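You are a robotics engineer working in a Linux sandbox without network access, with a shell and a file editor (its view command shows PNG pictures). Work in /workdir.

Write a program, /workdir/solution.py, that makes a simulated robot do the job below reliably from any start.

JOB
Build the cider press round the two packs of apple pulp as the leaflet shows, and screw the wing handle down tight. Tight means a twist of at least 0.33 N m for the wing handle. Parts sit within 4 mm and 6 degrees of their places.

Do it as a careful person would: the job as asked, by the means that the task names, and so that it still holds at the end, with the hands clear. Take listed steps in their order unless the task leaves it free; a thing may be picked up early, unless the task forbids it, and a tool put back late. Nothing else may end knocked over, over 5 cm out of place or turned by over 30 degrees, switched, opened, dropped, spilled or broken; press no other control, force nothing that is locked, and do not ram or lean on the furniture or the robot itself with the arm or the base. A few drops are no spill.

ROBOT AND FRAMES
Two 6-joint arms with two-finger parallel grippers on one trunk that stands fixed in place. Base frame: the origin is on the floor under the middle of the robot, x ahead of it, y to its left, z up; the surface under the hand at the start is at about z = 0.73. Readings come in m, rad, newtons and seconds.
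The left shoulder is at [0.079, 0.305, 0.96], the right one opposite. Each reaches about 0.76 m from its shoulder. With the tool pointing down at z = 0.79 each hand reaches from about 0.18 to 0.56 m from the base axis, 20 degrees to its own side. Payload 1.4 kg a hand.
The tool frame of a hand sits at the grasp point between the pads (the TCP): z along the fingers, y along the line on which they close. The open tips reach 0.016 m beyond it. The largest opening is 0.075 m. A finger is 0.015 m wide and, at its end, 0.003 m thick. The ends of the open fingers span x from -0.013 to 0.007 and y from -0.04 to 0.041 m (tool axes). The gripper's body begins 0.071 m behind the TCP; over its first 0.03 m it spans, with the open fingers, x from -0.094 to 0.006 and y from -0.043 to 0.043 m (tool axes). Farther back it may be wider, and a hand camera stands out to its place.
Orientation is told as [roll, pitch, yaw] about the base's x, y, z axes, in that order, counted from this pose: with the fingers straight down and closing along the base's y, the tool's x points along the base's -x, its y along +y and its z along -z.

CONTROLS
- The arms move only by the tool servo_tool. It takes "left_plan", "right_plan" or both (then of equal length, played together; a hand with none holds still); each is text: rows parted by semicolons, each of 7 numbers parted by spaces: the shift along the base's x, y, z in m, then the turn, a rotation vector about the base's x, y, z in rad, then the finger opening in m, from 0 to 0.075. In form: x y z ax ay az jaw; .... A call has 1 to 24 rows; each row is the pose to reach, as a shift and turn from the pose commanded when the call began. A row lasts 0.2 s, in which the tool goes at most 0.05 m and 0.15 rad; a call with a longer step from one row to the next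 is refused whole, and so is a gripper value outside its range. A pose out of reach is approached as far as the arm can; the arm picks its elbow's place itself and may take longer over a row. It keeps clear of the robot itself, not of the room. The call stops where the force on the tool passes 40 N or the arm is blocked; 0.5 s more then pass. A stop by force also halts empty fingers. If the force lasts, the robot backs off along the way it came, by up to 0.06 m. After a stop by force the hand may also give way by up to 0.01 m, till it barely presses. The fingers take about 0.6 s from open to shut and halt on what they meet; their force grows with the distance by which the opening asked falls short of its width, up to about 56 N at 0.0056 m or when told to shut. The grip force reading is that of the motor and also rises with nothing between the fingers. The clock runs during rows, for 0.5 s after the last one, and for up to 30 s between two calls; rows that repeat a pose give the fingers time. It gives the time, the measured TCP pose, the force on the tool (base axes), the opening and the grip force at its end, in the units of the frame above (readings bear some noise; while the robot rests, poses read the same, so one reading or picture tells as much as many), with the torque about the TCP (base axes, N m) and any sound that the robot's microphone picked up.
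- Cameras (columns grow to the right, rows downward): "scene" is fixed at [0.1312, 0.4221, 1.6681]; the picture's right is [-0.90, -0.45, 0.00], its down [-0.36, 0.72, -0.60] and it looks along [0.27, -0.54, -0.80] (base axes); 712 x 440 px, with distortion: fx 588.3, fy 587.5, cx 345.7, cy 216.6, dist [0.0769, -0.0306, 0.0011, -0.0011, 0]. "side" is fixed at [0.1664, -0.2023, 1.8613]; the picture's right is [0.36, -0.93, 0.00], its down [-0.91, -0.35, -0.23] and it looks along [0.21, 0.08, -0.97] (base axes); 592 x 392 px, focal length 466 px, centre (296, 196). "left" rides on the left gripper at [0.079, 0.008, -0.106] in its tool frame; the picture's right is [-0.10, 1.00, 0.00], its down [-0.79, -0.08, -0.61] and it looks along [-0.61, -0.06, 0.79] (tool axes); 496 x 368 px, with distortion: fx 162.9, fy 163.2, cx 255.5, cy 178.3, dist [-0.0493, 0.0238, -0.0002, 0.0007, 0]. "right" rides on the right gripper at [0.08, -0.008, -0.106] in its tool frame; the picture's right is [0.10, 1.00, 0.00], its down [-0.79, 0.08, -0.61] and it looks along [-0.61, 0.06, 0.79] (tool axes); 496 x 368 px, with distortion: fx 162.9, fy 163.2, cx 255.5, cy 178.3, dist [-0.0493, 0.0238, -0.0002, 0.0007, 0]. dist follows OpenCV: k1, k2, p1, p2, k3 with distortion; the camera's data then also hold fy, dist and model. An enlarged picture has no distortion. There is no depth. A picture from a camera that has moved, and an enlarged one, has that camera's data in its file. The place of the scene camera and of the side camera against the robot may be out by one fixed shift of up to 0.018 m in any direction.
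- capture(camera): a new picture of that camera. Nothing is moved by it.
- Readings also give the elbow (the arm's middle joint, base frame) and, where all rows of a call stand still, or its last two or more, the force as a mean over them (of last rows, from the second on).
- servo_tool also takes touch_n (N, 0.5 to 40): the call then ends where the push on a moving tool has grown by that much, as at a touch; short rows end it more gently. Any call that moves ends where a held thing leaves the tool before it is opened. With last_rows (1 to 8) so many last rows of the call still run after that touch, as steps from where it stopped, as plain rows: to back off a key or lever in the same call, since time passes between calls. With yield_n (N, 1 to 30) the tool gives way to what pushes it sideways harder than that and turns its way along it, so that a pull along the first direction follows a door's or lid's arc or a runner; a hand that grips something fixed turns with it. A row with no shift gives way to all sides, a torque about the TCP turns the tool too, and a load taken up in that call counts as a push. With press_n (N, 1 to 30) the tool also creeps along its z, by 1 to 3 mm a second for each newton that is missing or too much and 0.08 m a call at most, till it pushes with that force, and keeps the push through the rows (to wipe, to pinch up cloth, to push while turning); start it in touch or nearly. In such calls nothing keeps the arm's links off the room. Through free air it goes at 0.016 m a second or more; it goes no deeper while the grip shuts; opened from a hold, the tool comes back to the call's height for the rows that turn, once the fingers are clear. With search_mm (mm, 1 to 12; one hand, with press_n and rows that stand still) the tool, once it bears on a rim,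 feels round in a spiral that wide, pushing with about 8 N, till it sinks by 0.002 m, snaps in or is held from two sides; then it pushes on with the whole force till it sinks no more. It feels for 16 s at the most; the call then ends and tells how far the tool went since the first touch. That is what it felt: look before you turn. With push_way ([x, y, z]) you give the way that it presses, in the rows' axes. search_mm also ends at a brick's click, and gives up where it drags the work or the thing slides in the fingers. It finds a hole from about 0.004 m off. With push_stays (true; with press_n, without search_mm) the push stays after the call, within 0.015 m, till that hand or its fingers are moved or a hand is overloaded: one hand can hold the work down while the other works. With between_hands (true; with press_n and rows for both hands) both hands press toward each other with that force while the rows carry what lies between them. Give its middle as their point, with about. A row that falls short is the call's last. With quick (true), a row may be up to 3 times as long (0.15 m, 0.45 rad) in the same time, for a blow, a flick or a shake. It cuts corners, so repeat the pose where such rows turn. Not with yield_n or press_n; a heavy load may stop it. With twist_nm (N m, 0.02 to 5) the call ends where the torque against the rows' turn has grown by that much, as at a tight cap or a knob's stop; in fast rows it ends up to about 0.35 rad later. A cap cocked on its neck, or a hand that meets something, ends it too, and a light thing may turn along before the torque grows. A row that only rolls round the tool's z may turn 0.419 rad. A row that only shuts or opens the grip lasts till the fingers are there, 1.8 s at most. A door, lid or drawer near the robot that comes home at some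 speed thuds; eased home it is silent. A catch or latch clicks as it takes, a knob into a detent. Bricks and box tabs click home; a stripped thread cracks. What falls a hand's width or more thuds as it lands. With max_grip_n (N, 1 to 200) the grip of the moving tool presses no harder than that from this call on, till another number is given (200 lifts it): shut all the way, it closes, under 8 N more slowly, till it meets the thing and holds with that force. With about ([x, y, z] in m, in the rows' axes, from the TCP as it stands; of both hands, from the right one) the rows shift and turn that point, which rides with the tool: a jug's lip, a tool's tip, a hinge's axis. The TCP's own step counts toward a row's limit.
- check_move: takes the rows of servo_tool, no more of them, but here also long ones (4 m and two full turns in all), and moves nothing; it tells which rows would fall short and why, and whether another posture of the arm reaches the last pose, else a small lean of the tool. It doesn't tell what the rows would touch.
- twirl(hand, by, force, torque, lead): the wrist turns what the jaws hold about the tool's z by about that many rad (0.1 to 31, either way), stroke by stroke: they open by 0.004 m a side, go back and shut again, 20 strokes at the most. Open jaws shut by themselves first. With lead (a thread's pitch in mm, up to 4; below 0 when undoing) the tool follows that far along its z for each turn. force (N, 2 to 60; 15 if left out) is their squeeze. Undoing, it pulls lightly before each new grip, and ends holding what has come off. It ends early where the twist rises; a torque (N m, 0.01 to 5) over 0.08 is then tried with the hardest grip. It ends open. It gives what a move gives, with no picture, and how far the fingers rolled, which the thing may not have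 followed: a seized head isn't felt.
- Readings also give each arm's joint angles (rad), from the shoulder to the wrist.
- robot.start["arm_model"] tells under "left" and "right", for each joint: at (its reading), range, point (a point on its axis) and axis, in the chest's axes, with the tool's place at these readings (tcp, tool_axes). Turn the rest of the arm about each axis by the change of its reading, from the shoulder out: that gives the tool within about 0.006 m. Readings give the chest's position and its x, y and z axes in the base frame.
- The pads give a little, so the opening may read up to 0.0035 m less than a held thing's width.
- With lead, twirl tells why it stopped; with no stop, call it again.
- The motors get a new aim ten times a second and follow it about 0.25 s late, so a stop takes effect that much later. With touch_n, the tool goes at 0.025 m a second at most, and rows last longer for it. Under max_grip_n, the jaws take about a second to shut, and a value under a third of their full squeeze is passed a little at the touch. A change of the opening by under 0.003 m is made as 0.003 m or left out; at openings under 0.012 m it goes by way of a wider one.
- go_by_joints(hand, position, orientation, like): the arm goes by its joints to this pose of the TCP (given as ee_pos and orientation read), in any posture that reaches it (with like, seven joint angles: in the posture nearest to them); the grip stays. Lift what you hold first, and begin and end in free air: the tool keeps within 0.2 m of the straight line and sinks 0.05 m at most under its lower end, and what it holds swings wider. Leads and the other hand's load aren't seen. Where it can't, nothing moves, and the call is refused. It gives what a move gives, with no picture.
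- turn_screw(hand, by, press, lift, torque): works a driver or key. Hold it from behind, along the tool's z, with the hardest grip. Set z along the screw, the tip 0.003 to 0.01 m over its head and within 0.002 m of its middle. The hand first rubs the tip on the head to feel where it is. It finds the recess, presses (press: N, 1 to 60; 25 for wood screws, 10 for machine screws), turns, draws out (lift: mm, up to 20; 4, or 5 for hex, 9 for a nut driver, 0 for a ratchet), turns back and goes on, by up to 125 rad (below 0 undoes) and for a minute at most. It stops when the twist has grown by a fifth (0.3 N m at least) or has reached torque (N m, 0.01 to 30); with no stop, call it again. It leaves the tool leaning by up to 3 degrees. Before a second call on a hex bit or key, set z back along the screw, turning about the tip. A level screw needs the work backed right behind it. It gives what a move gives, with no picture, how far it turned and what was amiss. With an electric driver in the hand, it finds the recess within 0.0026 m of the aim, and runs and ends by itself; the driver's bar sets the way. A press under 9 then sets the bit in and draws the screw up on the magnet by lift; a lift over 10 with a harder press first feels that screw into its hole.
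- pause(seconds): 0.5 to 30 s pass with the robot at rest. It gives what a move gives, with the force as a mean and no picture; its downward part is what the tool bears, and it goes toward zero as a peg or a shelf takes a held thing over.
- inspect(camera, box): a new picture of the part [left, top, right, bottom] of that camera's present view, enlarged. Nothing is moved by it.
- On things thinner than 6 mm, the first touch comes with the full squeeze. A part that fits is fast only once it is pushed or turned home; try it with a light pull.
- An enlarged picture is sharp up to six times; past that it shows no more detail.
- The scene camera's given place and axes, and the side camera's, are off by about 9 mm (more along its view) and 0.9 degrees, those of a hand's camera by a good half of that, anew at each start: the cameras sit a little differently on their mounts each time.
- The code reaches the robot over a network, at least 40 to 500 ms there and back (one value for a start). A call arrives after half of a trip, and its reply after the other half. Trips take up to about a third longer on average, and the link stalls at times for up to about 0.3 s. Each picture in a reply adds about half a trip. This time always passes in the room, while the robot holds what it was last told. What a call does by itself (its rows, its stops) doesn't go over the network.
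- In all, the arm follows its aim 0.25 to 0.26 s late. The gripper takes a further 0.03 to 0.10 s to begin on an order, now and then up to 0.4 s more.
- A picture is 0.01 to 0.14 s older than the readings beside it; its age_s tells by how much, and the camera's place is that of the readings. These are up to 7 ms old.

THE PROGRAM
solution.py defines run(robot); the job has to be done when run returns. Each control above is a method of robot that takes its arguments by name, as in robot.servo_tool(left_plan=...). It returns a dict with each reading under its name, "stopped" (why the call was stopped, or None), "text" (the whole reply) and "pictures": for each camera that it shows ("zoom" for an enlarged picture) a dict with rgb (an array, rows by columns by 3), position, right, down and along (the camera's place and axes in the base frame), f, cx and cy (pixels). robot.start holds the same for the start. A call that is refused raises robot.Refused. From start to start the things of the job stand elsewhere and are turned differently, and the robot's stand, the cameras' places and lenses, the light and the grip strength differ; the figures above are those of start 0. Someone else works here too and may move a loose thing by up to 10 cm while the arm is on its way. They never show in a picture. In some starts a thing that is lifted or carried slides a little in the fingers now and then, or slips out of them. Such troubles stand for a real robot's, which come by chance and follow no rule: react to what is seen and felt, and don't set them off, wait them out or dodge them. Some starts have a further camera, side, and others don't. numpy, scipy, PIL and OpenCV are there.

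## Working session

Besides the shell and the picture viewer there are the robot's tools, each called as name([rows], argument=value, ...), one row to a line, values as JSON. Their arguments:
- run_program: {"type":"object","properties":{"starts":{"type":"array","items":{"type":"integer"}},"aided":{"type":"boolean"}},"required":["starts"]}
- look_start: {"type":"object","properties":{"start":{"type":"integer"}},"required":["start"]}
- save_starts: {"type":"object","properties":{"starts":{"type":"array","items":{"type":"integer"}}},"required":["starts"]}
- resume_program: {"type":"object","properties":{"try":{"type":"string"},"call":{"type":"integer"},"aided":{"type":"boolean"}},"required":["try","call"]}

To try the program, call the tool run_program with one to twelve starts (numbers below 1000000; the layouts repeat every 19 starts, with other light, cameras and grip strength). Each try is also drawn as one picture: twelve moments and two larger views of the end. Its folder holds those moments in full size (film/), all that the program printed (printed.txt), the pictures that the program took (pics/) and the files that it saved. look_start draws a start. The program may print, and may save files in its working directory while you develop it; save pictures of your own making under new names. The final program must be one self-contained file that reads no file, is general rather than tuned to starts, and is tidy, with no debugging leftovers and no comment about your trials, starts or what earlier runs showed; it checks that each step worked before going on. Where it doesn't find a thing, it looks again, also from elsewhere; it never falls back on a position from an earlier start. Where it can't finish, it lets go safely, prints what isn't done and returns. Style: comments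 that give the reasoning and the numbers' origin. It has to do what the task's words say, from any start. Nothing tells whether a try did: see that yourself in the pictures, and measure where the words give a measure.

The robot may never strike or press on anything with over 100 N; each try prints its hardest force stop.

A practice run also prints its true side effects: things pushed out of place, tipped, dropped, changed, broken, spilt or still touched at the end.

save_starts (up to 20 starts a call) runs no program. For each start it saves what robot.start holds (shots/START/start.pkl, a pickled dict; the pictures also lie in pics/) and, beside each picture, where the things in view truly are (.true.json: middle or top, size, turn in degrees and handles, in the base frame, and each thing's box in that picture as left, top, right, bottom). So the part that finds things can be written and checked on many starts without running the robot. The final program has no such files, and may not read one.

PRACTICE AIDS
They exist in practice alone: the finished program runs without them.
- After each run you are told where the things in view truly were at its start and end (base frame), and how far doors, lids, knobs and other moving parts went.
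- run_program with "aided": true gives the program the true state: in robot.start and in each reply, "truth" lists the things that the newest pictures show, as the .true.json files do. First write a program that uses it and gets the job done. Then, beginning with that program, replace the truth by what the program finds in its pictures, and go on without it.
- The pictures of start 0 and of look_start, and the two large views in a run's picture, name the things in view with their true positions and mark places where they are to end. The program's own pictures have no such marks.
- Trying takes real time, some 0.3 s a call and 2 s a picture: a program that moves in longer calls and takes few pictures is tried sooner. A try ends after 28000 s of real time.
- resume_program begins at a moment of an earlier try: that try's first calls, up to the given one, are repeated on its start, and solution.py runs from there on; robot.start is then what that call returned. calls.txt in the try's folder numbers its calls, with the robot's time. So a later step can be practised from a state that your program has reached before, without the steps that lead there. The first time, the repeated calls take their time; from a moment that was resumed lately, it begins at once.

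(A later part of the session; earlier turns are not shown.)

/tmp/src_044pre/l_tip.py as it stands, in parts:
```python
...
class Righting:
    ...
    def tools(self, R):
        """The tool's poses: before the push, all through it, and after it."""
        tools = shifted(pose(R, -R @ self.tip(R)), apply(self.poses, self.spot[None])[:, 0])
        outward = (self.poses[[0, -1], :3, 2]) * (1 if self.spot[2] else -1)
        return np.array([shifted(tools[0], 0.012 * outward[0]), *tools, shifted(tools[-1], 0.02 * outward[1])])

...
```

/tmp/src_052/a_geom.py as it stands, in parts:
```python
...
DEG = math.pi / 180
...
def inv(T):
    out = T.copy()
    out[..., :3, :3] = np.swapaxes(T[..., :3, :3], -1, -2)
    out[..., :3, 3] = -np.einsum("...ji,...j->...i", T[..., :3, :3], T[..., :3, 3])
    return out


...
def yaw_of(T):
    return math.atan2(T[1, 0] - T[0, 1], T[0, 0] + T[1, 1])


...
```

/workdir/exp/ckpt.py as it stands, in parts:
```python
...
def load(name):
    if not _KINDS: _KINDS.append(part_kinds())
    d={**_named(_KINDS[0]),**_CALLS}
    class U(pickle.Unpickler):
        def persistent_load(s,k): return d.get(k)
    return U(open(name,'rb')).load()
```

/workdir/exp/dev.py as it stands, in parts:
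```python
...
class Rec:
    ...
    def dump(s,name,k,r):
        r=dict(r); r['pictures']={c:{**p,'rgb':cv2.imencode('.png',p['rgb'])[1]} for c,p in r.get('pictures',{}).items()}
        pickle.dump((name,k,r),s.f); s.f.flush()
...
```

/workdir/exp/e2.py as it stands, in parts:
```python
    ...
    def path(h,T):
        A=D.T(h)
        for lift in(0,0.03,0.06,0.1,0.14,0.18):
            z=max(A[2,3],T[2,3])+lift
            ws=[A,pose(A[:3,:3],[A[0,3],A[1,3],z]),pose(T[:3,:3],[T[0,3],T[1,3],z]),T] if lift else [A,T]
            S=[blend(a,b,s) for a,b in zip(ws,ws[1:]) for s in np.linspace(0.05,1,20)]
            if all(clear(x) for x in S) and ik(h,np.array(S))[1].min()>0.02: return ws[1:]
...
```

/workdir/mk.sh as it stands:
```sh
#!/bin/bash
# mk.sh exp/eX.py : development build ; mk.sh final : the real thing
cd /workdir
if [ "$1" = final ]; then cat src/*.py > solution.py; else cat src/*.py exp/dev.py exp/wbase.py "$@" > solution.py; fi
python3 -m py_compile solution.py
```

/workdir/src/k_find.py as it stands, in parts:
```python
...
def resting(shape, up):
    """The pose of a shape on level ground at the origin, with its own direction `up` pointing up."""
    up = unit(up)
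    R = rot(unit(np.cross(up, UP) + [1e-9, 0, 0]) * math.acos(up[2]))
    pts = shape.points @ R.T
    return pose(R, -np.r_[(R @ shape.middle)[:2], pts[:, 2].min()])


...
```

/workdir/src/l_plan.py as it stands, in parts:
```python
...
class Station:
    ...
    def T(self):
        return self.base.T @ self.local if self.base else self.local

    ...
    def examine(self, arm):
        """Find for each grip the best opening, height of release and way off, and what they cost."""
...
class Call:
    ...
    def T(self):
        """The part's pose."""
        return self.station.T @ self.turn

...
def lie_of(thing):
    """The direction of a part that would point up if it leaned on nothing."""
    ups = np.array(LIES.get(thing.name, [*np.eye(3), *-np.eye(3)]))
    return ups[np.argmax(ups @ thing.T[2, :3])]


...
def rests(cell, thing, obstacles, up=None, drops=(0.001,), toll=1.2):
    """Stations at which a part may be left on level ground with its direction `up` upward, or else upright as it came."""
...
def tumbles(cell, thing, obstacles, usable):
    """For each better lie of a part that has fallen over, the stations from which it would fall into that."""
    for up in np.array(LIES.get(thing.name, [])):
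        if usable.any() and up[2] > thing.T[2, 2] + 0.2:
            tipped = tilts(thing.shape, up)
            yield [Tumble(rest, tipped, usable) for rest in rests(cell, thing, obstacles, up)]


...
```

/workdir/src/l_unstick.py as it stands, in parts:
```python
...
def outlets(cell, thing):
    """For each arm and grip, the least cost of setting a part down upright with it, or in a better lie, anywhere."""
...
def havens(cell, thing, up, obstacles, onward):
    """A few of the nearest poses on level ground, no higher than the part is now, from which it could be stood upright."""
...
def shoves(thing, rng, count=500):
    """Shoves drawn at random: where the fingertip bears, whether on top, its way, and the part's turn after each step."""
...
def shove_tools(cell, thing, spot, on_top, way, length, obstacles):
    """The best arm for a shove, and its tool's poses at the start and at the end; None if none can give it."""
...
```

View /workdir/runs/054_start93/film.png

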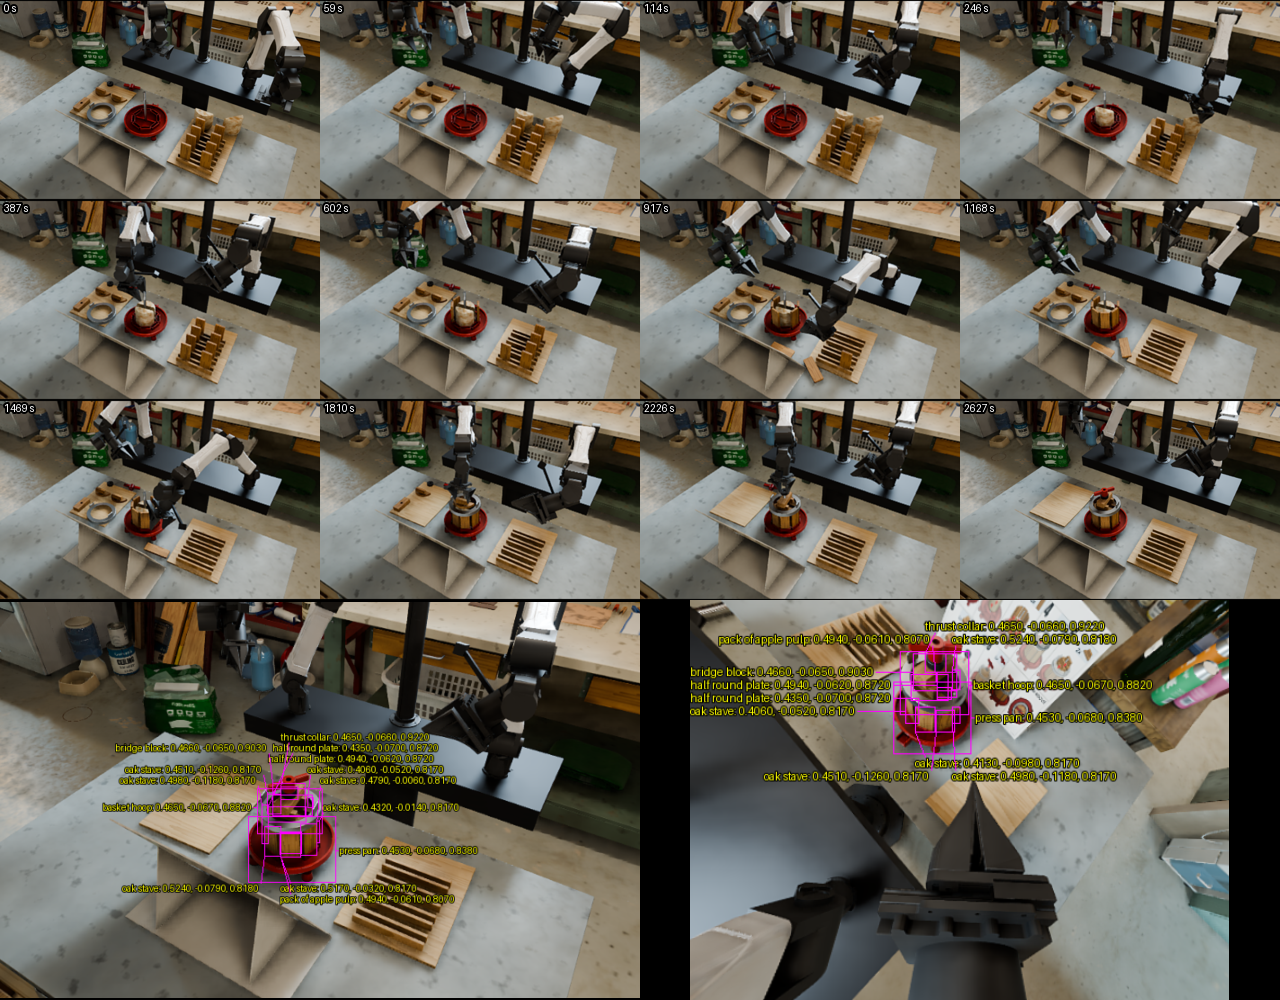

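```bash
cd /workdir && sed -n 270,312p src/l_plan.py && cat src/m_work.py
```

```text
                if costs[grip] < onward.get(station, (np.inf,))[0]:
                    _, legs, before = reached[first[grip]]
                    onward[station] = costs[grip], legs + [(before, station, arm, grip)]
        best = min([best] + [onward[end] for end in ends if end in onward], key=lambda way: way[0])
        if not (reached := [(*onward[station], station) for station in between if station in onward]):
            break
    return best


def surest(arms, starts, between, ends, stops):
    """The same, by examined stations only; the most promising ones are examined first, and the rest written off in the end."""
    for _ in range(120):
        cost, legs = cheapest(arms, starts, between, ends, stops)
        if not (unsure := [(station, arm) for *stations, arm, _ in legs for station in stations if arm not in station.ways]):
            return cost, legs
        station, arm = min(unsure, key=lambda one: one[0] in between)
        station.examine(arm)
    for station, arm in itertools.product(starts + between + ends, arms):
        if arm not in station.ways:
            station.table(arm)[:] = np.inf
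    return cheapest(arms, starts, between, ends, stops)


def best_way(cell, things, seat):
    """The cost and the legs of the best way to bring one of the things to a seat."""
    arms, best = list(cell.arms.values()), (np.inf, [])
    # Unless it is settled which of them goes, each stays in the way.
    obstacles = cell.obstacles(skip=things * (len(things) == 1))
    # The nearest ones had better go first, so that the others needn't be carried over them.
    distances = np.array([norm(thing.middle - cell.pan.T[:3, 3]) for thing in things])
    starts = [source(cell, thing, toll) for thing, toll in zip(things, 6 * (distances - distances.min()))]
    for stops in (0, 2):
        ends = [goal(cell, things[0], seat, obstacles, leeway=stops > 0)]
        between = rests(cell, things[0], obstacles) if stops else []
        if stops and len(things) == 1 and fallen(things[0]):
            # It may first have to be laid down again, turned another way.
            between += rests(cell, things[0], obstacles, lie_of(things[0]), (0.002, 0.007))
            if things[0].name == "stave":
                # The wrist can't always roll far enough for a groove; on its end alone a stave falls if it leans by 4 degrees.
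                between += rests(cell, things[0], obstacles, UP, (0.0,), 3.0)
        best = min(surest(arms, starts, between, ends, stops), best, key=lambda way: way[0])
        # Setting down costs more than this.
        if best[0] < 3.5:


# ------------------------------------------------------------------ handling
def support(fits):
    """The share of good ones among the fits; one that saw little of the thing counts less."""
    return np.average([0] + [fit.good for fit in fits], weights=[0.1] + [min(fit.stretches, 20) for fit in fits])


class Worker:
    """Takes, carries and seats parts."""

    def __init__(self, cell, scout):
        self.cell, self.scout, self.width, self.doubtful = cell, scout, 0.0, []

    def shows(self, thing, base, point, enough, wider=False):
        """Measure a thing against `base`; returns whether it shows where it should, or with `wider` near there."""
        if (there := support(self.cell.measure(thing, base, point, enough)) > 0.45) or not wider:
            return there
        thing.loosen(spread6(6, 8), pose(None, thing.middle))
        pts = thing.middle + 1.4 * (apply(thing.T, thing.shape.points) - thing.middle)
        with self.cell.all_views(pts, [base] * isinstance(base, Thing)) as shots:
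            return support(self.cell.reconcile(thing, shots)) > 0.55

    def make_room(self, arm, postures, pts):
        """Have the other arm out of the way of an arm's postures, with its camera on the points."""
        cell, other = self.cell, self.cell.other(arm)
        shun = [(shape, T) for shape, poses in arm.bodies(postures, np.full(len(postures), 0.075)) for T in poses]
        frames = other.stand @ links(other.hand, other.q[None])
        if (other.room(other.q[None], 0.075, shun, 0.03)[0] < 0.03 or shadow(cell, frames, pts)[0] > 0.2
                or sight(cell.cameras[other.hand], frames, pts)[0].min() == 0):
            park(cell, other, pts, shun)

    def set_fingers(self, arm, opening):
        """Change the opening, first drawing the hand away if the fingers would sweep over something."""
        if abs(arm.opening - opening) < 0.002:
            return
        sweep = np.linspace(arm.opening, opening, 4)
        for back, up in ((0, 0), (0, 0.03), (0.03, 0.03), (0, 0.06), (0.05, 0.06), (0.08, 0.1)):
            T = shifted(arm.T, [-back, 0, up])
            q, reserve = arm.solve(T)
            if reserve > 0.02 and arm.room(np.tile(q, (4, 1)), sweep, self.cell.obstacles(arm), 0.006).min() >= 0.006:
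                if up:
                    travel(self.cell, arm, T)
                break
        arm.fingers(opening)

    def holds(self, arm):
        # The pads give by up to 3.5 mm, and packs are lumpy.
        return max(self.width - 0.008, 0.3 * self.width) < arm.opening < self.width + 0.005

    def grasp(self, call):
        """Close the fingers on a part."""
        arm, thing, grip = call.arm, call.station.thing, call.grip
        thing.relabel(call.turn)
        self.set_fingers(arm, call.opening)
        travel(self.cell, arm, shifted(thing.T @ grip, call.off))
        for share, within in ((0.45, 0.002), (0, 0.0012)):
            thing.loosen(spread6([1.5, 1.5, 0.3], [0.3, 0.3, 1.5]), pose(None, thing.middle))
            if not self.shows(thing, arm, grip[:3, 3], within):
                raise Trouble(f"the {thing.name} is not where it was")
            arm.settle(shifted(thing.T @ grip, share * call.off), within)
        self.width = call.width
        arm.fingers(0)
        if not self.holds(arm):
            arm.fingers(call.opening)
            arm.line(shifted(arm.T, call.off))
            raise Trouble(f"the fingers have missed the {thing.name}")

    def take(self, call):
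        cell, arm, thing, grip = self.cell, call.arm, call.station.thing, call.grip
        self.grasp(call)
        # Closing, the pads have centred the part and turned it flat against them, unless they meet it aslant.
        thing.attach(arm)
        thing.loosen(spread6([1, 4, 1], [4, 2, 4]), arm.T)
        A, rough, aslant = adjoint(inv(grip)), 1 + 1000 * thing.kind.rough, np.abs(grip[:3, 1]).max() < 0.99
        firm = 1 / spread6([4, 0.4 * rough, 4], np.array([0.6 * rough, 6, 0.6 * rough]) + 4 * aslant) ** 2
        cell.belief.fuse(thing, arm, inv(grip), A.T @ np.diag(firm) @ A)
        arm.held, arm.load = thing, (WEIGHTS[thing.name], apply(thing.local, thing.shape.middle))
        arm.line(shifted(arm.T, call.station.lift), 0.008)

    def in_hand(self, call, base, enough):
        """Measure the held part against `base`; returns the call as it suits the way the part now sits."""
        arm, thing = call.arm, call.arm.held
        # It may have slid between the pads, or turned about the line on which they close.
        thing.loosen(spread6([1.5, 0.1, 1.5], [0.3, 2, 0.3]), arm.T)
        if not (self.holds(arm) and self.shows(thing, base, thing.shape.middle * [1, 1, 0], enough, wider=True)):
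            raise Trouble(f"the {thing.name} is not in the fingers as it was")
        shift, turn = gap(inv(thing.local), call.grip)
        if norm(shift) > 0.003 or norm(turn) > 3 * DEG:
            call = call.station.as_held(arm)
        if call is None:
            raise Trouble(f"the {thing.name} has shifted too far in the fingers")
        return call

    def carry(self, call):
        """Bring the held part over its place."""
        call = self.in_hand(call, call.arm, 0.002)
        travel(self.cell, call.arm, call.tool(call.station.lift))
        return self.in_hand(call, call.station.base, 0.001)

    def hover(self, call, height, within):
        """Hold the part just at `height` over its place."""
        arm, T = call.arm, call.tool(height * UP)
        if norm(gap(arm.T, T)[1]) > 0.25:
            # It has shifted in the fingers, and the hand must come from another side.
            travel(self.cell, arm, call.tool(call.station.lift))
            self.shows(arm.held, call.station.base, arm.held.shape.middle, 0.001)
        arm.settle(call.tool(height * UP), within, apply(arm.held.local, arm.held.shape.middle * [1, 1, 0]))

    def lower(self, call, height, steer):
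        """Lower the held part to `height` over its place; returns if it got there.

        If it catches, it is pushed and shaken a little, and `steer`, the aim's offset, is changed against its error.
        """
        arm, foot, push = call.arm, call.arm.held.shape.middle * [1, 1, 0], 0.0
        for k, radius in enumerate((0, 0, 0.0015, 0.003, 0)):
            if call.height() < height + 0.002:
                break
            # The joints' friction holds the hand back by some millimetres, so it is then asked to go deeper.
            depth = height - 0.003 * k
            if k > 1 or (k and call.height() > height + 0.005):
                # A lower aim alone would bend the wrist and cock the part, so the push is put in as a force.
                depth, push = call.height() - 0.002, 1.5 * k
                if 0 < call.station.entry < call.height() + 0.002:
                    # It stands on the rim, where it slides only under a light push.
                    push = 1.0
                    steer[:2] -= np.clip((apply(arm.held.T, foot) - apply(call.T, foot))[:2] / 2, -0.0015, 0.0015)
            aim = arm.aim_for(call.tool(steer + depth * UP), -push * UP, apply(arm.held.local, foot))
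            circle = [shifted(aim, radius * rz(a)[:, 0]) for a in np.arange(9) * math.pi / 4] if radius else []
            arm.move([*circle, aim], 0.004)
        there = call.height() < height + 0.002
        if push:
            arm.move([arm.aim_for(call.tool(steer + call.height() * UP))], 0.008)
        return there

    def put(self, call, careful=True):
        """Set the held part down in its place, and let go; with care, only as long as it shows in the fingers."""
        arm, thing, seat, base = call.arm, call.arm.held, call.station.seat, call.station.base
        entry, steer = max(call.station.entry, call.drop), np.zeros(3)
        for _ in range(4):
            self.hover(call, entry + 0.006, 0.0012)
            with contextlib.suppress(*[Trouble] * (not careful)):
                call = self.in_hand(call, base, 0.0005 if call.station.entry else 0.0015)
            self.hover(call, entry + 0.004, 0.0007)
            arm.trim -= arm.stale_trim()
            if all(self.lower(call, height - 0.001, steer) for height in (max(entry - 0.006, call.drop), call.drop)):
                if seat and seat.name == "wing":
                    self.start_thread(call)
                return self.let_go(call)
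            arm.line(call.tool((entry + 0.008) * UP), 0.008)
            # What it caught on stands loose, and may have been pushed.
            base.loosen(spread6([2, 2, 0], [0, 0, 0.5]))
            steer *= 0.5
        raise Trouble(f"the {thing.name} won't go home")

    def start_thread(self, call):
        """Press the held wing handle on the spindle, and turn it by up to a quarter so that the thread takes."""
        arm, hub = call.arm, apply(call.arm.held.local, [0, 0, 0])
        stroke = screwed(arm.T, self.cell.pan.T[:3, 3], np.arange(0, 91, 5) * DEG)
        q, reserve = arm.solve(stroke)
        free = (reserve > STRETCH) & (arm.room(q, call.opening, self.cell.obstacles(arm), 0.004) > 0.002)
        stroke = stroke[:1 + np.cumprod(free[1:]).sum()]
        for tools in (stroke[:1], stroke):
            arm.move([arm.aim_for(T, -5 * UP, hub) for T in tools], 0.012)
        arm.move([arm.aim_for(arm.T)], 0.004)
        call.off = stroke[-1, :3, :3] @ stroke[0, :3, :3].T @ call.off

    def let_go(self, call):
        arm, thing = call.arm, call.arm.held
        # Relieved of the weight, the arm would spring up.
        before = arm.aim_for(arm.T)
        arm.load = 0.0, np.zeros(3)
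        arm.move([arm.aim_for(arm.T) @ inv(before) @ arm.aim], 0.008)
        fall, base = call.height(), call.station.base
        arm.release()
        thing.local = shifted(thing.T, -fall * UP)
        thing.loosen(spread6(1.5, 1.5))
        # It now lies level on what is under it; a camera alone can't tell its height from its distance as well.
        A, level = adjoint(inv(pose(None, thing.middle)) @ thing.T), 1 / spread6([np.inf, np.inf, 0.6], [1, 1, np.inf]) ** 2
        self.cell.belief.fuse(thing, base, inv(base.T) @ call.T @ pose(rz(yaw_of(inv(call.T) @ thing.T))), A.T @ np.diag(level) @ A)
        arm.fingers(call.opening)
        arm.retrim()
        if isinstance(call.station, Tumble):
            thing.reset(None, call.station.T, spread6(5, 5))
        arm.line(shifted(arm.T, call.off), 0.01)

    def misfit(self, thing, seat):
        """How far a part is from a seat, as a share of the 4 mm and 6 degrees that the job allows."""
        place = self.cell.pan.T @ seat.local
        if seat.name in ("collar", "wing"):
            turn = tilt_of(thing.T)
        else:
            turn = min(norm(gap(place @ T, thing.T)[1]) for T in thing.kind.turns)
        return max(norm(thing.middle - apply(place, thing.shape.middle)) / 0.004, turn / (6 * DEG))

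    def lift_clear(self, arm):
        """Draw the held part straight up, if it is still between others, in a slot or on the spindle."""
        thing = arm.held
        if room([(thing.shape, thing.T[None])], self.cell.obstacles(arm), 0.004)[0] < 0.004:
            with contextlib.suppress(Trouble):
                arm.line(shifted(arm.T, lift_of(self.cell, thing, thing.T)), 0.008)

    def set_down(self, arm):
        """Get rid of the held part at a free place: upright if the grip allows, else just as it is held."""
        cell, thing = self.cell, arm.held
        for up, drops in ((None, (0.001, 0.005)), (thing.T[2, :3], (0.002, 0.01, 0.025))):
            calls = [station.as_held(arm) for station in rests(cell, thing, cell.obstacles(), up, drops)]
            for call in sorted(filter(None, calls), key=lambda call: call.cost)[:3]:
                with contextlib.suppress(Trouble):
                    if arm.held and self.holds(arm):
                        travel(cell, arm, call.tool(call.station.lift))
                        self.put(call, careful=False)
            if not (arm.held and self.holds(arm)):
                return
        # With no way to a free place, it is left on whatever is right below.
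        q, reserve = arm.solve(tools := shifted(arm.T, np.outer(np.arange(0, -0.3, -0.003), UP)))
        free = (reserve > 0.02) & (arm.room(q, arm.opening, cell.obstacles(arm), 0.002, (thing.shape, thing.local)) > 0.001)
        with contextlib.suppress(Trouble):
            arm.line(tools[np.cumprod(free[1:]).sum()], 0.008)
        arm.fingers(arm.opening + 0.012)

    def withdraw(self, arm):
        """Raise the hand over all that may stand on the table."""
        up = max(0.04, TABLE_Z + 0.16 - arm.T[2, 3])
        for back in (0, 0.04, 0.08, 0.12, -0.04):
            with contextlib.suppress(Trouble):
                return travel(self.cell, arm, shifted(arm.T, [-back, 0, up]))

    def whereabouts(self, thing):
        """Look at a part that has been let go, and search for it if it isn't there; returns the part."""
        cell = self.cell
        # The pan and the boards stand loose, and may have been nudged.
        for base in (cell.pan, *cell.boards()):
            base.loosen(spread6([0.3, 0.3, 0], [0, 0, 0.15]))
        return thing if self.shows(thing, cell.pan, thing.shape.middle, 0.0007, wider=True) else find_again(self.scout, thing)

    def recover(self, arm, thing):
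        """After a mishap, empty the hand and draw it away."""
        if arm.held and self.holds(arm):
            self.lift_clear(arm)
            self.set_down(arm)
        slipped = arm.held and arm.opening < self.width and not self.holds(arm)
        arm.release()
        if slipped:
            self.cell.forget(thing)
        self.withdraw(arm)

    def move_on(self, first, second):
        """Take a part from one call to the other; returns the part, wherever it has got to."""
        arm, thing, ends, places = first.arm, first.station.thing, [first.postures(), second.postures()], [first.T, second.T]
        try:
            self.make_room(arm, np.vstack([*ends, np.linspace(ends[0][1], ends[1][1], 6)]), apply(second.T, thing.shape.corners))
            self.take(first)
            self.put(self.carry(second))
        except Trouble:
            thing.kind.mistrust(first.grip)
            self.recover(arm, thing)
            return find_again(self.scout, thing, places)
        return self.whereabouts(thing)

    def push(self, thing, push):
        """Give a part a push with the shut fingers, if it does lie as was planned with; returns the part, wherever it has got to."""
        cell, arm, start, was = self.cell, push.arm, push.tools[0], thing.middle
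        try:
            self.make_room(arm, arm.solve(push.tools)[0], apply(thing.T, thing.shape.corners))
            self.set_fingers(arm, 0)
            travel(cell, arm, shifted(start, 0.03 * UP))
            if self.shows(thing, arm, apply(inv(thing.T), start[:3, 3]), 0.002) and norm(thing.middle - was) < 0.004:
                arm.settle(start, 0.002)
                thing.reset(None, push.end, push.DOUBT)
                push.give()
        except Trouble:
            thing.loosen(push.DOUBT)
        self.withdraw(arm)
        # The boards are loose, and may have slid a little with all that stands on them.
        for board in cell.boards():
            for other in cell.things:
                if other not in (thing, board) and (np.abs(apply(inv(board.T), other.middle)) < board.shape.high)[:2].all():
                    other.attach(board)
            if board.shape.distance(apply(inv(board.T) @ thing.T, thing.shape.points)).min() < 0.03:
                board.loosen(spread6([3, 3, 0], [0, 0, 1]))
                cell.measure(board, cell.pan, board.shape.middle, 0.002)
        return self.whereabouts(thing)

    def fill(self, seat):
        """Bring a part to a seat, by as many legs and tries as it takes; returns the part."""
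        cell, part, misfit, near_misses = self.cell, None, np.inf, 0
        for attempt in range(24):
            loose = sorted((t for t in cell.things if t.name == seat.name and not t.fitted), key=lambda t: t is not part)
            if leg := plan(cell, loose, seat, part):
                part = self.move_on(*leg)
            elif misfit > 2 and (push := best_push(cell, loose, np.random.default_rng(attempt))):
                part = self.push(*push)
            else:
                break
            misfit = self.misfit(part, seat)
            near_misses += misfit < 2
            # The cameras may be out by a fifth of what is allowed, but each new try is a risk, too.
            if misfit < 0.75 + 0.05 * near_misses or near_misses > 3:
                break
        if misfit > 2:
            raise Trouble(f"no {seat.name} could be brought to its place")
        if misfit > 1:
            self.doubtful.append(seat.name)
        part.fitted = True
        part.attach(cell.pan)
        return part
```

```bash
cd /workdir && cat /tmp/q.py | head -60; cat exp/w1.py; cat exp/w2.py; cat src/z_job.py
```

```text
import sys,time; sys.path.insert(0,'/workdir/dm')
from model import *
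import s4
D,_=s4.sample('new')
def tell(c,th,tag):
    t=time.time(); st=source(c,th); n=[]
    for arm in c.arms.values(): st.examine(arm); n.append(int(np.isfinite(st.costs(arm)).sum()))
    cost,legs=best_tumble(c,th); s=''
    if legs:
        a,b,arm,g=legs[0]; A,B=Call(a,arm,g),Call(b,arm,g); s='%s w%s e%d>%d at %s up %s to %s'%(arm.hand,mm(A.width),math.asin(-(A.T@A.grip)[2,2])/DEG,math.asin(-(B.T@B.grip)[2,2])/DEG,np.round(B.T[:2,3],2),np.round(B.T[2,:3],2),np.round(b.T[2,:3],1))
    print(tag,th.name,np.round(th.middle,2),np.round(th.T[2,:3],1),'grips',n,'%.1f'%cost,s,'%.0fs'%(time.time()-t),flush=True)
if __name__=='__main__':
  for f,name in (('runs/052_start88/ck618.pkl','plate'),('runs/052_start93/ck981.pkl','wing')):
    w,steps=load(f)[:2]; c=w.cell; tell(c,[t for t in c.things if t.name==name and not t.fitted][0],f[5:16])
  for i in (197,366,546,706,867,1026,1357,1497,875,205,216,376,556,727,1038,1516,377,427,259,1086,1247):
    c,th,seat=s4.scene(D[i]); tell(c,th,i)
def main(robot,s):
    w,steps=begin(robot)
    try:
        while steps:
            if steps[0][0].name=='stave' and len(steps[0])==8: steps[0]=stave_order(w.cell,steps[0])
            checkpoint(w,steps)
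            w.fill(steps[0][0])
            steps[0].pop(0)
            if not steps[0]: steps.pop(0)
        checkpoint(w,steps)
        h=Handle(w,[t for t in w.cell.things if t.name=='wing'][0])
        _t=h.tighten
        def tighten(): checkpoint(w,steps); return _t()
        h.tighten=tighten
        h.screw_down(); print('done',REC.n)
    except Trouble as e:
        log('TROUBLE, giving up',traceback.format_exc()[-700:]); print('gave up:',e,REC.n); checkpoint(w,steps)
    stand_clear(w)
def main(robot,s):
    """Only the next N seats."""
    w,steps=begin(robot)
    for _ in range(int(open('/workdir/count.txt').read())):
        if steps[0][0].name=='stave' and len(steps[0])==8: steps[0]=stave_order(w.cell,steps[0])
        w.fill(steps[0][0]); steps[0].pop(0)
        if not steps[0]: steps.pop(0)
        if not steps: break
    print('ok',REC.n)


# ------------------------------------------------------------------- the job
def stand_clear(worker):
    """Set down whatever a hand still holds, and take both hands away from the press."""
    cell = worker.cell
    for arm in cell.arms.values():
        with contextlib.suppress(Trouble, cell.robot.Refused):
            if arm.held and worker.holds(arm):
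                worker.set_down(arm)
            arm.release()
            if cell.pan:
                park(cell, arm, patch(cell.pan.T[:3, 3], 0.1, 0.1, 0.2))


def run(robot):
    cell = Cell(robot)
    worker = Worker(cell, Scout(cell))
    steps = leaflet_steps()
    try:
        worker.scout.set_out()
        while steps:
            seats = stave_order(cell, steps[0]) if steps[0][0].name == "stave" else steps[0]
            for seat in seats:
                part = worker.fill(seat)
            if part.name == "wing":
                Handle(worker, part).screw_down()
            del steps[0]
        print("The press is built and the wing handle is tight.")
    except (Trouble, robot.Refused) as trouble:
        print(f"Stopped, as {trouble}. Not done: " + ", ".join(seats[0].name for seats in steps))
    if worker.doubtful:
        print("Not quite in place: " + ", ".join(worker.doubtful))
    stand_clear(worker)
```

```bash
cd /workdir && cat > /tmp/o1.py <<'E'
import sys,time; sys.path.insert(0,'/workdir/dm')
from model import *
import cProfile,pstats
w,steps=load('runs/052_start88/ck618.pkl')[:2]; c=w.cell; th=[t for t in c.things if t.name=='plate' and not t.fitted][0]
print(np.round(th.T,3), len(th.kind.tools), lie_of(th))
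obstacles=c.obstacles(skip=[th])
st=rests(c,th,obstacles,toll=0); print('rests',len(st))
us=th.kind.tools[:, :3, 2] @ th.T[2, :3] < -0.3
print('usable',us.sum())
for many in tumbles(c,th,obstacles,us): print('tumbles',len(many),len(many[0].turns))
t=time.time()
for s in st[:6]:
    for a in c.arms.values(): s.examine(a)
print('rest exam',(time.time()-t)/12)
t=time.time()
for s in many[:6]:
    for a in c.arms.values(): s.examine(a)
print('tumble exam',(time.time()-t)/12)
E
export OMP_NUM_THREADS=1; python3 /tmp/o1.py; sed -n 1,252p src/e_parts.py
```

```text
[[-0.532  0.229  0.815  0.616]
 [ 0.119  0.973 -0.196  0.057]
 [-0.838 -0.007 -0.545  0.779]
 [ 0.     0.     0.     1.   ]] 999 [-0.84  0.   -0.54]
rests 161
usable 124
tumbles 161 69
rest exam 0.29671184221903485
tumble exam 0.8049746553103129
# --------------------------------------------------------------------- parts
# All sizes are in metres and come from fitting these outlines to close pictures
# of the parts. Each part's frame has z up as it is fitted in the press, with its
# origin in the bottom face; round parts, packs and plates have it on their axis.
TABLE_Z, BOARD = 0.73, 0.008
SLOT_R, SLOT_TOP, PAN_FLOOR, SPINDLE_TOP, RAIL_H = 0.0616, 0.047, 0.030, 0.2155, 0.0223
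STAVE = np.array([0.011, 0.042, 0.115])
PACK_R, PACK_FLAT, PACK_H = 0.0482, 0.0082, 0.094
HOOP_LIP, HOOP_H, PLATE_H, BLOCK_H, COLLAR_H, WING_H = 0.015, 0.0173, 0.037, 0.024, 0.014, 0.030
PITCH = 0.003    # of the spindle's thread, which is right-handed
WEIGHTS = {"pack": 2.7, "stave": 0.4, "hoop": 1.8, "plate": 0.5, "block": 0.6, "collar": 1.1, "wing": 2.4}    # N
GROOVES = (np.arange(4) - 1.5) * 0.055 + 0.0325
RACK_PLACES = [(x, y, BOARD) for x in GROOVES for y in (-0.045, 0.045)]


def pan_shape():
    """The spindle is the z axis, the spout points along -x and the rib runs along y."""
    s = Shape(0.003)
    s.arc(0.1006, 0.0447, 1, -1, 0.001)
    s.cylinder(0.107, 0.0275, 0.0447, 0.001, hollow=slab(PAN_FLOOR, 1, 0.1006))
    s.cylinder(0.0059, PAN_FLOOR, SPINDLE_TOP - 0.004, edges="v")
    s.cylinder(0.0042, SPINDLE_TOP - 0.004, SPINDLE_TOP, edges="t")
    for k in range(8):
        a = (k + 0.5) * math.pi / 4
        slot = s.walls(oblong(0.0563, 0.067, -0.0211, 0.0211, a), PAN_FLOOR, SLOT_TOP + 1e-5, 0.0006, -1, "t")
        s.prism(oblong(0.0526, 0.072, -0.0246, 0.0246, a), PAN_FLOOR, SLOT_TOP, 0.0006, "t", slot)
    for a in (0, math.pi):
        s.prism(oblong(-0.0044, 0.0044, 0.007, 0.052, a), PAN_FLOOR, 0.0405, 0.0008, "t")
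    gutter = s.walls(oblong(-0.14, -0.1, -0.012, 0.012), 0.026, 0.04, 0.0008, -1, "")
    s.prism(oblong(-0.1317, -0.1, -0.0157, 0.0157), 0.022, 0.038, 0.0008, "tbv", gutter)
    for k in range(4):
        a = (k + 0.5) * math.pi / 2
        s.cylinder(0.0135, 0, 0.029, 0, "b", centre=(0.0993 * math.cos(a), 0.0993 * math.sin(a)))
    return s.done()


def box_shape(x0, x1, y0, y1, z0, z1, bevel=0.0, step=0.002):
    s = Shape(step)
    s.prism(oblong(x0, x1, y0, y1), z0, z1, bevel)
    return s.done()


def stave_shape():
    """Both ends are chamfered all round."""
    s, (thick, wide, tall) = Shape(), STAVE * [0.5, 0.5, 1]
    rings = ((0.0016, 0), (0, 0.0032), (0, tall - 0.0032), (0.0016, tall))
    s.loft([np.c_[oblong(cut - thick, thick - cut, cut - wide, wide - cut), [z] * 4] for cut, z in rings], crease=0.3)
    return s.done()


def pack_shape():
    s = Shape(0.003)
    rings = ((0.0025, 0), (0, 0.008), (0, PACK_H - 0.008), (0.0025, PACK_H))
    s.loft([bow(PACK_R - inset, PACK_FLAT + inset, z, 10) for inset, z in rings])
    return s.done()


def hoop_shape():
    """A skirt that goes round the staves, a lip that rests on them, and two tabs."""
    s = Shape(0.003)
    s.arc(0.0762, 0, -1)
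    s.arc(0.0736, HOOP_H, 1)
    s.cylinder(0.0759, 0, HOOP_H, 0.002, "v", slab(-1, 1, 0.0715))
    s.cylinder(0.0736, HOOP_LIP, HOOP_H, 0, "", s.bore(0.0548, HOOP_LIP, HOOP_H, 0.0003))
    for a in (0, math.pi):
        s.prism(oblong(-0.0157, 0.0157, 0.0632, 0.0675, a), HOOP_H, 0.0412, 0.0012)
    return s.done()


def plate_shape():
    s = Shape()
    s.loft([bow(0.0514, 0.0077, z, 12) for z in (0, 0.013)], 0.0003)
    s.prism(oblong(0.0203, 0.036, -0.0299, 0.0299), 0.013, PLATE_H, 0.001)
    return s.done()


def block_shape():
    s = Shape()
    s.prism(oblong(-0.046, 0.046, -0.018, 0.018), 0, BLOCK_H, 0.0003, hollow=s.bore(0.0069, 0, BLOCK_H))
    return s.done()


def collar_shape():
    s = Shape()
    s.cylinder(0.019, 0, COLLAR_H, 0.0007, hollow=s.bore(0.0066, 0, COLLAR_H, 0.0007))
    return s.done()


def wing_shape():
    s = Shape()
    s.cylinder(0.015, 0, WING_H, 0.0007, hollow=s.bore(0.0061, 0, WING_H, 0.0005))
    for a in (0, math.pi):
        s.prism(oblong(-0.0055, 0.0055, 0.012, 0.0485, a), 0.013, WING_H, 0.0025)
    return s.done()


def board_shape(grooves=(), staves=()):
    """A board, with grooves across x, and with staves that stand in them."""
    s = Shape(0.004)
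    s.prism(oblong(-0.15, 0.15, -0.115, 0.115), 0, BOARD, 0.0005)
    for x, side in itertools.product(grooves, (-0.0109, 0.0109)):
        s.prism(oblong(x + side - 0.0046, x + side + 0.0046, -0.0795, 0.0795), BOARD, BOARD + RAIL_H, 0.0005, "tv")
    for x, y, z in staves:
        s.prism(oblong(-0.0055, 0.0055, -0.021, 0.021) + [x, y], z, z + STAVE[2], 0.0015, "tv")
    return s.done()


def leaflet_shape():
    """An A3 card that leans back along x by 31 degrees, with its prop behind it."""
    s = Shape(0.012)
    s.loft([[[0.15, y, 0], [0, y, 0], [0.153, y, 0.2546]] for y in (-0.21, 0.21)])
    s.edges[s.edges[:, 0] > 0.601 * s.edges[:, 2] + 0.001, 14] = 2
    return s.done()


def finger_shape(sides, opening=0.0):
    """The fingers on the given sides (+1, -1) of the tool's y axis."""
    s = Shape()
    # In mm: z, then x of the back and of the front, then the thickness.
    layers = [(-57, -90, 10, 22), (-45, -86, 9.4, 17.8), (-35, -60, 8.7, 14.3), (-24, -37.8, 7.9, 10.3),
              (-12, -27.7, 7, 6.7), (9, -12.1, 5.5, 4.2), (16, -6, 5, 3.2)]
    for side in sides:
        rings = [np.c_[oblong(back, front, *sorted(side * (np.array([0.5, thick]) + 500 * opening))), [z] * 4] / 1000
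                 for z, back, front, thick in layers]
        for pair in zip(rings, rings[1:]):
            s.loft(pair)
    # No edge shows where two layers meet, and near its root the finger is only roughly of this shape.
    x, z, level = s.edges[:, 0], s.edges[:, 2], np.abs(s.edges[:, 5]) < 0.01
    s.edges[(level & (z < 0.015)) | (z < -0.045) | ((z < -0.024) & (x < 0)), 14] = 2
    return s.done()


def palm_shape():
    """The gripper's body and motor, in the tool's frame."""
    s = Shape(0.006)
    s.prism(oblong(-0.092, 0.008, -0.044, 0.044), -0.084, -0.057)
    s.cylinder(0.030, -0.2, -0.084, centre=(-TOOL_OFF, 0))
    return s.done()


def stalk_shape():
    """The hand's camera on its stalk, in the tool's frame."""
    s = Shape(0.006)
    s.prism(oblong(-0.02, 0.066, -0.016, 0.016), -0.125, -0.1)
    s.prism(oblong(0.064, 0.101, -0.024, 0.024), -0.131, -0.092)
    return s.done()


FINGERS, PALM, STALK = {side: finger_shape([side]) for side in (1, -1)}, palm_shape(), stalk_shape()
# Boxes round the upper arm, the forearm and the wrist, each with the joint whose frame it rides in.
LIMBS = [(1, box_shape(-0.035, 0.035, -0.045, 0.045, 0.04, UPPER + 0.04, step=0.015)),
         (2, box_shape(-0.04, FORE + 0.035, -0.04, 0.04, 0.015, FORE_UP + 0.035, step=0.015)),
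         (3, box_shape(-0.04, 0.08, -0.036, 0.036, -WRIST - 0.035, 0.035, step=0.012))]

HAND_HULL = np.vstack([shape.points[ConvexHull(shape.points).vertices] for shape in (PALM, STALK)])
SHOULDER = Shape(0.01)
SHOULDER.cylinder(0.058, -0.085, 0.04, centre=(0.01, 0))
SHOULDER.done()
# The palm, the camera and the limbs are known less well than the fingers, and count as that much larger.
MARGINS = {FINGERS[1]: 0.0, FINGERS[-1]: 0.0, PALM: 0.002, STALK: 0.003, **{shape: 0.006 for _, shape in LIMBS}}


def hand_bodies(tool, opening):
    """Shapes and poses of the two fingers, the palm and the camera."""
    across = tool[..., :3, 1] * np.asarray(opening)[..., None] / 2
    return [(FINGERS[side], shifted(tool, side * across)) for side in FINGERS] + [(PALM, tool), (STALK, tool)]


def pinches(points, axis, width, cost=0.0, step=7.5):
    """Grips at `points` that close along `axis`, which is level or upright, coming from every direction round it."""
    grips = []
    for point in np.array(points, float).reshape(-1, 3) / 1000:
        for angle in np.arange(-180, 180, step) * DEG:
            along = rot(np.multiply(axis, angle)) @ ([1, 0, 0] if axis[2] else -UP)
            # The middle of a pad's flat end lies 6 mm beyond the TCP.
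            grips.append((pose(np.c_[np.cross(axis, along), axis, along], point - 0.006 * along), width / 1000, cost))
    return grips


class Kind:
    """A sort of part: its shape, the turns that leave it looking the same, and the ways to hold it.

    `rough` is how closely its outline follows the model, and `flips` tells if it is the same upside down.
    """

    def __init__(self, name, shape, symmetry=1, grips=(), rough=0.0003, flips=False):
        self.name, self.shape, self.rough = name, shape, rough
        self.turns = self.alike = np.array([pose(rz(2 * math.pi * k / symmetry)) for k in range(symmetry)])
        if flips:
            self.alike = np.vstack([self.turns, self.turns @ turned(np.eye(4), [math.pi, 0, 0], shape.middle * UP)])
        if grips:
            tools, widths, costs = map(np.array, zip(*grips))
            gaps = [clearance(body, poses, shape, np.eye(4), 0.003) for body, poses in hand_bodies(tools, widths + 0.006)]
            free = np.min(gaps, 0) > 0.0015
            self.tools, self.widths, self.costs = tools[free], widths[free], costs[free]

    def mistrust(self, tool):
        """Make a grip that has failed, and those within 20 degrees of it, dearer."""
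        self.costs[(self.tools[:, :3, :3] * tool[:3, :3]).sum((1, 2)) > 1 + 2 * math.cos(20 * DEG)] += 0.3


def part_kinds():
    """Points are in mm in the part's frame; a grip costs more the less firmly it holds."""
    x, y = np.eye(3)[:2]
    stave, pack, hoop, plate, block, collar, wing = ([] for _ in range(7))
    for z, cost in ((111, 1.0), (106, 0.4), (98, 0.1), (85, 0.1), (65, 0.2), (48, 0.3)):
        stave += pinches([0, 0, z], y, 42, cost + 0.3) + pinches([0, 0, z], x, 11, cost)
        stave += pinches([[0, -12, z], [0, 12, z]], x, 11, cost + 0.3, 15)
    hoop += pinches([0, 65.4, 32], y, 5.3) + pinches([0, 65.4, 32], -y, 5.3)
    for sign in (1, -1):
        for off, width, cost in ((0, 40, 0), (10, 39.7, 0.1), (17, 38.5, 0.4), (23, 37, 1.0)):
            for side in {off, -off}:
                pack += pinches([[8.2 + width / 2, side, z] for z in (84, 74, 55)], sign * x, width, cost)
        # The higher a plate is held, the less it has to drop inside the hoop.
        for (off, cost), (z, extra) in itertools.product(((0, 0), (11, 0.2), (21, 0.5)), ((28, 0), (33, 0.1), (39, 0.8))):
            plate += pinches([[28.15, side, z] for side in {off, -off}], sign * x, 15.7, cost + extra)
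            plate += pinches([28.15, 0, z], sign * y, 59.8, 0.2 + extra) * (off == 0)
    for off, cost in ((0, 0), (14, 0.2), (28, 0.6)):
        block += pinches([[side, 0, 15] for side in {off, -off}], y, 36, cost)
    for z, cost in ((10, 0), (12, 0.2), (14, 0.6)):
        collar += pinches([0, 0, z], y, 38, cost)
    for a in range(-40, 41, 10):
        wing += pinches([0, 0, 16], rz(a * DEG) @ x, 30, abs(a) / 50) + pinches([0, 0, 22], rz(a * DEG) @ x, 30, 0.2 + abs(a) / 50)
    wing += pinches([[0, 30, 22], [0, -30, 22]], x, 11, 0.5)
    # The rest are for parts that have fallen over. What lies flat leaves room only for the very fingertips.
    stave += pinches([[side, 0, z] for side in (-9, -6, 6, 9) for z in (105, 88, 65)], y, 42, 1.2, 10)
    stave += pinches([[0, side, z] for side in (-17, 17) for z in (105, 88, 65)], x, 11, 1.2, 10)
    for sign in (1, -1):
        wing += pinches([0, 0, 1], sign * y, 30, 1.2)
        rim = [[6, 0, 6.5], [50, 0, 6.5]] + [[out, side, 6.5] for out, off in ((8, 26), (14, 43), (44, 23)) for side in (off, -off)]
        plate += pinches(rim, sign * UP, 13, 1.2, 15)
        plate += pinches([29.5, 0, 4], sign * x, 43.7, 1.5, 15) + pinches([[21, 0, 24], [35, 0, 24]], sign * y, 59.8, 1.2)
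        block += pinches([[side, up, 12] for side in (-24, 24) for up in (-8, 8)], sign * UP, 24, 1.2, 15)
        collar += pinches([[0, 17, 7], [0, -17, 7]], sign * UP, 14, 1.2, 15)
        for out in (rz(a * DEG) @ x for a in range(-60, 61, 20)):
            hoop += pinches(64.2 * out + 15 * UP, sign * out, 23.5, 2.5, 10)
        wing += pinches([[up, side, 21.5] for side in (-32, 32) for up in (-3, 3)], sign * UP, 17, 1.2)
        # On its round side a pack leaves room under its edge only, so the tips take it aslant to the flat side.
        for slant, side in itertools.product((22, 30), (1, -1)):
            across = rz(side * slant * DEG) @ x
            middle = [39.5, side * 27.6, 0] - 15.65 / across[0] * across + 10 * side * np.cross(UP, across)
            pack += pinches([middle + z * UP for z in (60, 74)], sign * across, 31.3 / across[0] + 1, slant / 15)
    return {kind.name: kind for kind in (
        Kind("pan", pan_shape()), Kind("leaflet", leaflet_shape(), rough=0.002),
        Kind("board", board_shape(), rough=0.0006), Kind("rack", board_shape(GROOVES), rough=0.0006),
        Kind("full rack", board_shape(GROOVES, RACK_PLACES), rough=0.0008),
        Kind("stave", stave_shape(), 2, stave, flips=True), Kind("pack", pack_shape(), 1, pack, 0.0015, flips=True),
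        Kind("hoop", hoop_shape(), 2, hoop), Kind("plate", plate_shape(), 1, plate),
        Kind("block", block_shape(), 2, block, flips=True), Kind("collar", collar_shape(), 24, collar, flips=True),
        Kind("wing", wing_shape(), 2, wing))}
```

```bash
cd /workdir && echo "052_start88 618" > resume.txt && echo 1 > count.txt && ./mk.sh exp/w2.py
```

```text
(no output)
```

resume_program(try="052_start88", call=618)

```text
start 88: the program ran to its end; ended at 1131 s after 0 calls; force stops 0; side effects: none; picture: runs/055_start88/film.png
truly, at the start (base frame, m): press pan middle [0.443, 0.144, 0.838], turned -90.0 degrees; oak stave middle [0.563, 0.474, 0.796], turned -91.0 degrees; oak stave middle [0.561, 0.384, 0.796], turned -91.0 degrees; oak stave middle [0.508, 0.474, 0.796], turned -91.0 degrees; oak stave middle [0.506, 0.384, 0.796], turned -91.0 degrees; oak stave middle [0.453, 0.475, 0.796], turned -91.0 degrees; oak stave middle [0.451, 0.385, 0.796], turned -91.0 degrees; oak stave middle [0.398, 0.476, 0.796], turned -91.0 degrees; oak stave middle [0.396, 0.386, 0.796], turned -91.0 degrees; pack of apple pulp middle [0.321, 0.492, 0.786], turned 88.0 degrees; half round plate middle [0.401, -0.083, 0.757], turned -91.0 degrees; pack of apple pulp middle [0.305, 0.322, 0.786], turned 134.0 degrees; half round plate middle [0.399, -0.195, 0.757], turned -91.0 degrees; basket hoop middle [0.514, -0.111, 0.759], turned -91.0 degrees; bridge block middle [0.529, -0.225, 0.751], turned -91.0 degrees; thrust collar middle [0.318, -0.128, 0.746], turned 92.0 degrees
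truly, at the end (base frame, m): press pan middle [0.443, 0.144, 0.838], turned -90.0 degrees; oak stave middle [0.399, 0.167, 0.817], turned 67.0 degrees; oak stave middle [0.48, 0.2, 0.817], turned -23.0 degrees; oak stave middle [0.432, 0.201, 0.817], turned -158.0 degrees; oak stave middle [0.432, 0.087, 0.817], turned 157.0 degrees; oak stave middle [0.513, 0.167, 0.817], turned 112.0 degrees; oak stave middle [0.479, 0.087, 0.817], turned -158.0 degrees; oak stave middle [0.399, 0.121, 0.817], turned 112.0 degrees; oak stave middle [0.512, 0.121, 0.818], turned -113.0 degrees; pack of apple pulp middle [0.429, 0.145, 0.807], turned 90.0 degrees; half round plate middle [0.617, 0.057, 0.746], turned -103.0 degrees; pack of apple pulp middle [0.486, 0.144, 0.807], turned -90.0 degrees; half round plate middle [0.484, 0.144, 0.872], turned -90.0 degrees; basket hoop middle [0.454, 0.145, 0.882], turned -91.0 degrees; bridge block middle [0.529, -0.225, 0.751], turned -91.0 degrees; thrust collar middle [0.318, -0.128, 0.746], turned 92.0 degrees
Traceback (most recent call last):
  File "solution.py", line 3396, in run
    try: main(REC,s)
         ~~~~^^^^^^^
  File "solution.py", line 3478, in main
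    w.fill(steps[0][0]); steps[0].pop(0)
    ~~~~~~^^^^^^^^^^^^^
  File "solution.py", line 3127, in fill
    raise Trouble(f"no {seat.name} could be brought to its place")
<run_path>.Trouble: no plate could be brought to its place
```

```bash
cd /workdir; W=170 ./lg 055_start88 | tail; ls runs/052_start88/pics | tail -5; cat > /tmp/o2.py <<'E'
import sys,time; sys.path.insert(0,'/workdir/dm')
from model import *
w,steps=load('runs/052_start88/ck618.pkl')[:2]; c=w.cell; th=[t for t in c.things if t.name=='plate' and not t.fitted][0]
for t in c.things: print(t.name,np.round(t.T[:3,3],3),round(yaw_of(t.T)/DEG)) if t.name in('leaflet','board','rack','pan') else None
t=time.time(); onward=outlets(c,th); print('outlets',time.time()-t,[int(np.isfinite(v).sum()) for v in onward.values()])
import pickle; pickle.dump(list(onward.values()),open('/tmp/onward88.pkl','wb'))
obstacles=c.obstacles(skip=[th]); up=lie_of(th)
t=time.time(); H=havens(c,th,up,obstacles,onward); print('havens',len(H),time.time()-t,[ (np.round(T[:2,3],2),round(yaw_of(T@inv(resting(th.shape,up)))/DEG)) for T in H])
spots,on_top,ways,turns=shoves(th,np.random.default_rng(0)); print(len(spots)); print(np.round(spots.min(0),3),np.round(spots.max(0),3))
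n=0
for k in range(0,len(spots),5):
    h=shove_tools(c,th,spots[k],False,ways[k],0.015,obstacles)
    if h: n+=1; print(k,np.round(spots[k],3),np.round(ways[k],2),h[0].hand)
print(n)
E
export OMP_NUM_THREADS=1; python3 /tmp/o2.py
```

```text
618 PLAN none plate [(array([0.616, 0.056, 0.744]), array([-0.84, -0.01, -0.55]))]
    raise Trouble(f"no {seat.name} could be brought to its place")
<run_path>.Trouble: no plate could be brought to its place
667_zoom.png
668_zoom.json
668_zoom.png
669_zoom.json
669_zoom.png
pan [0.455 0.144 0.73 ] -1
leaflet [0.646 0.112 0.732] -3
board [ 0.444 -0.14   0.729] 179
rack [0.446 0.431 0.73 ] -1
outlets 163.30221104621887 [633, 639]
havens 6 3.0429296493530273 [(array([0.59, 0.03]), -30), (array([0.59, 0.06]), -60), (array([0.59, 0.03]), -60), (array([0.56, 0.04]), -30), (array([0.56, 0.04]), -60), (array([0.59, 0.06]), -90)]
76
[0.607 0.025 0.735] [0.637 0.085 0.749]
20 [0.618 0.025 0.74 ] [0.09 1.   0.  ] right
1
```

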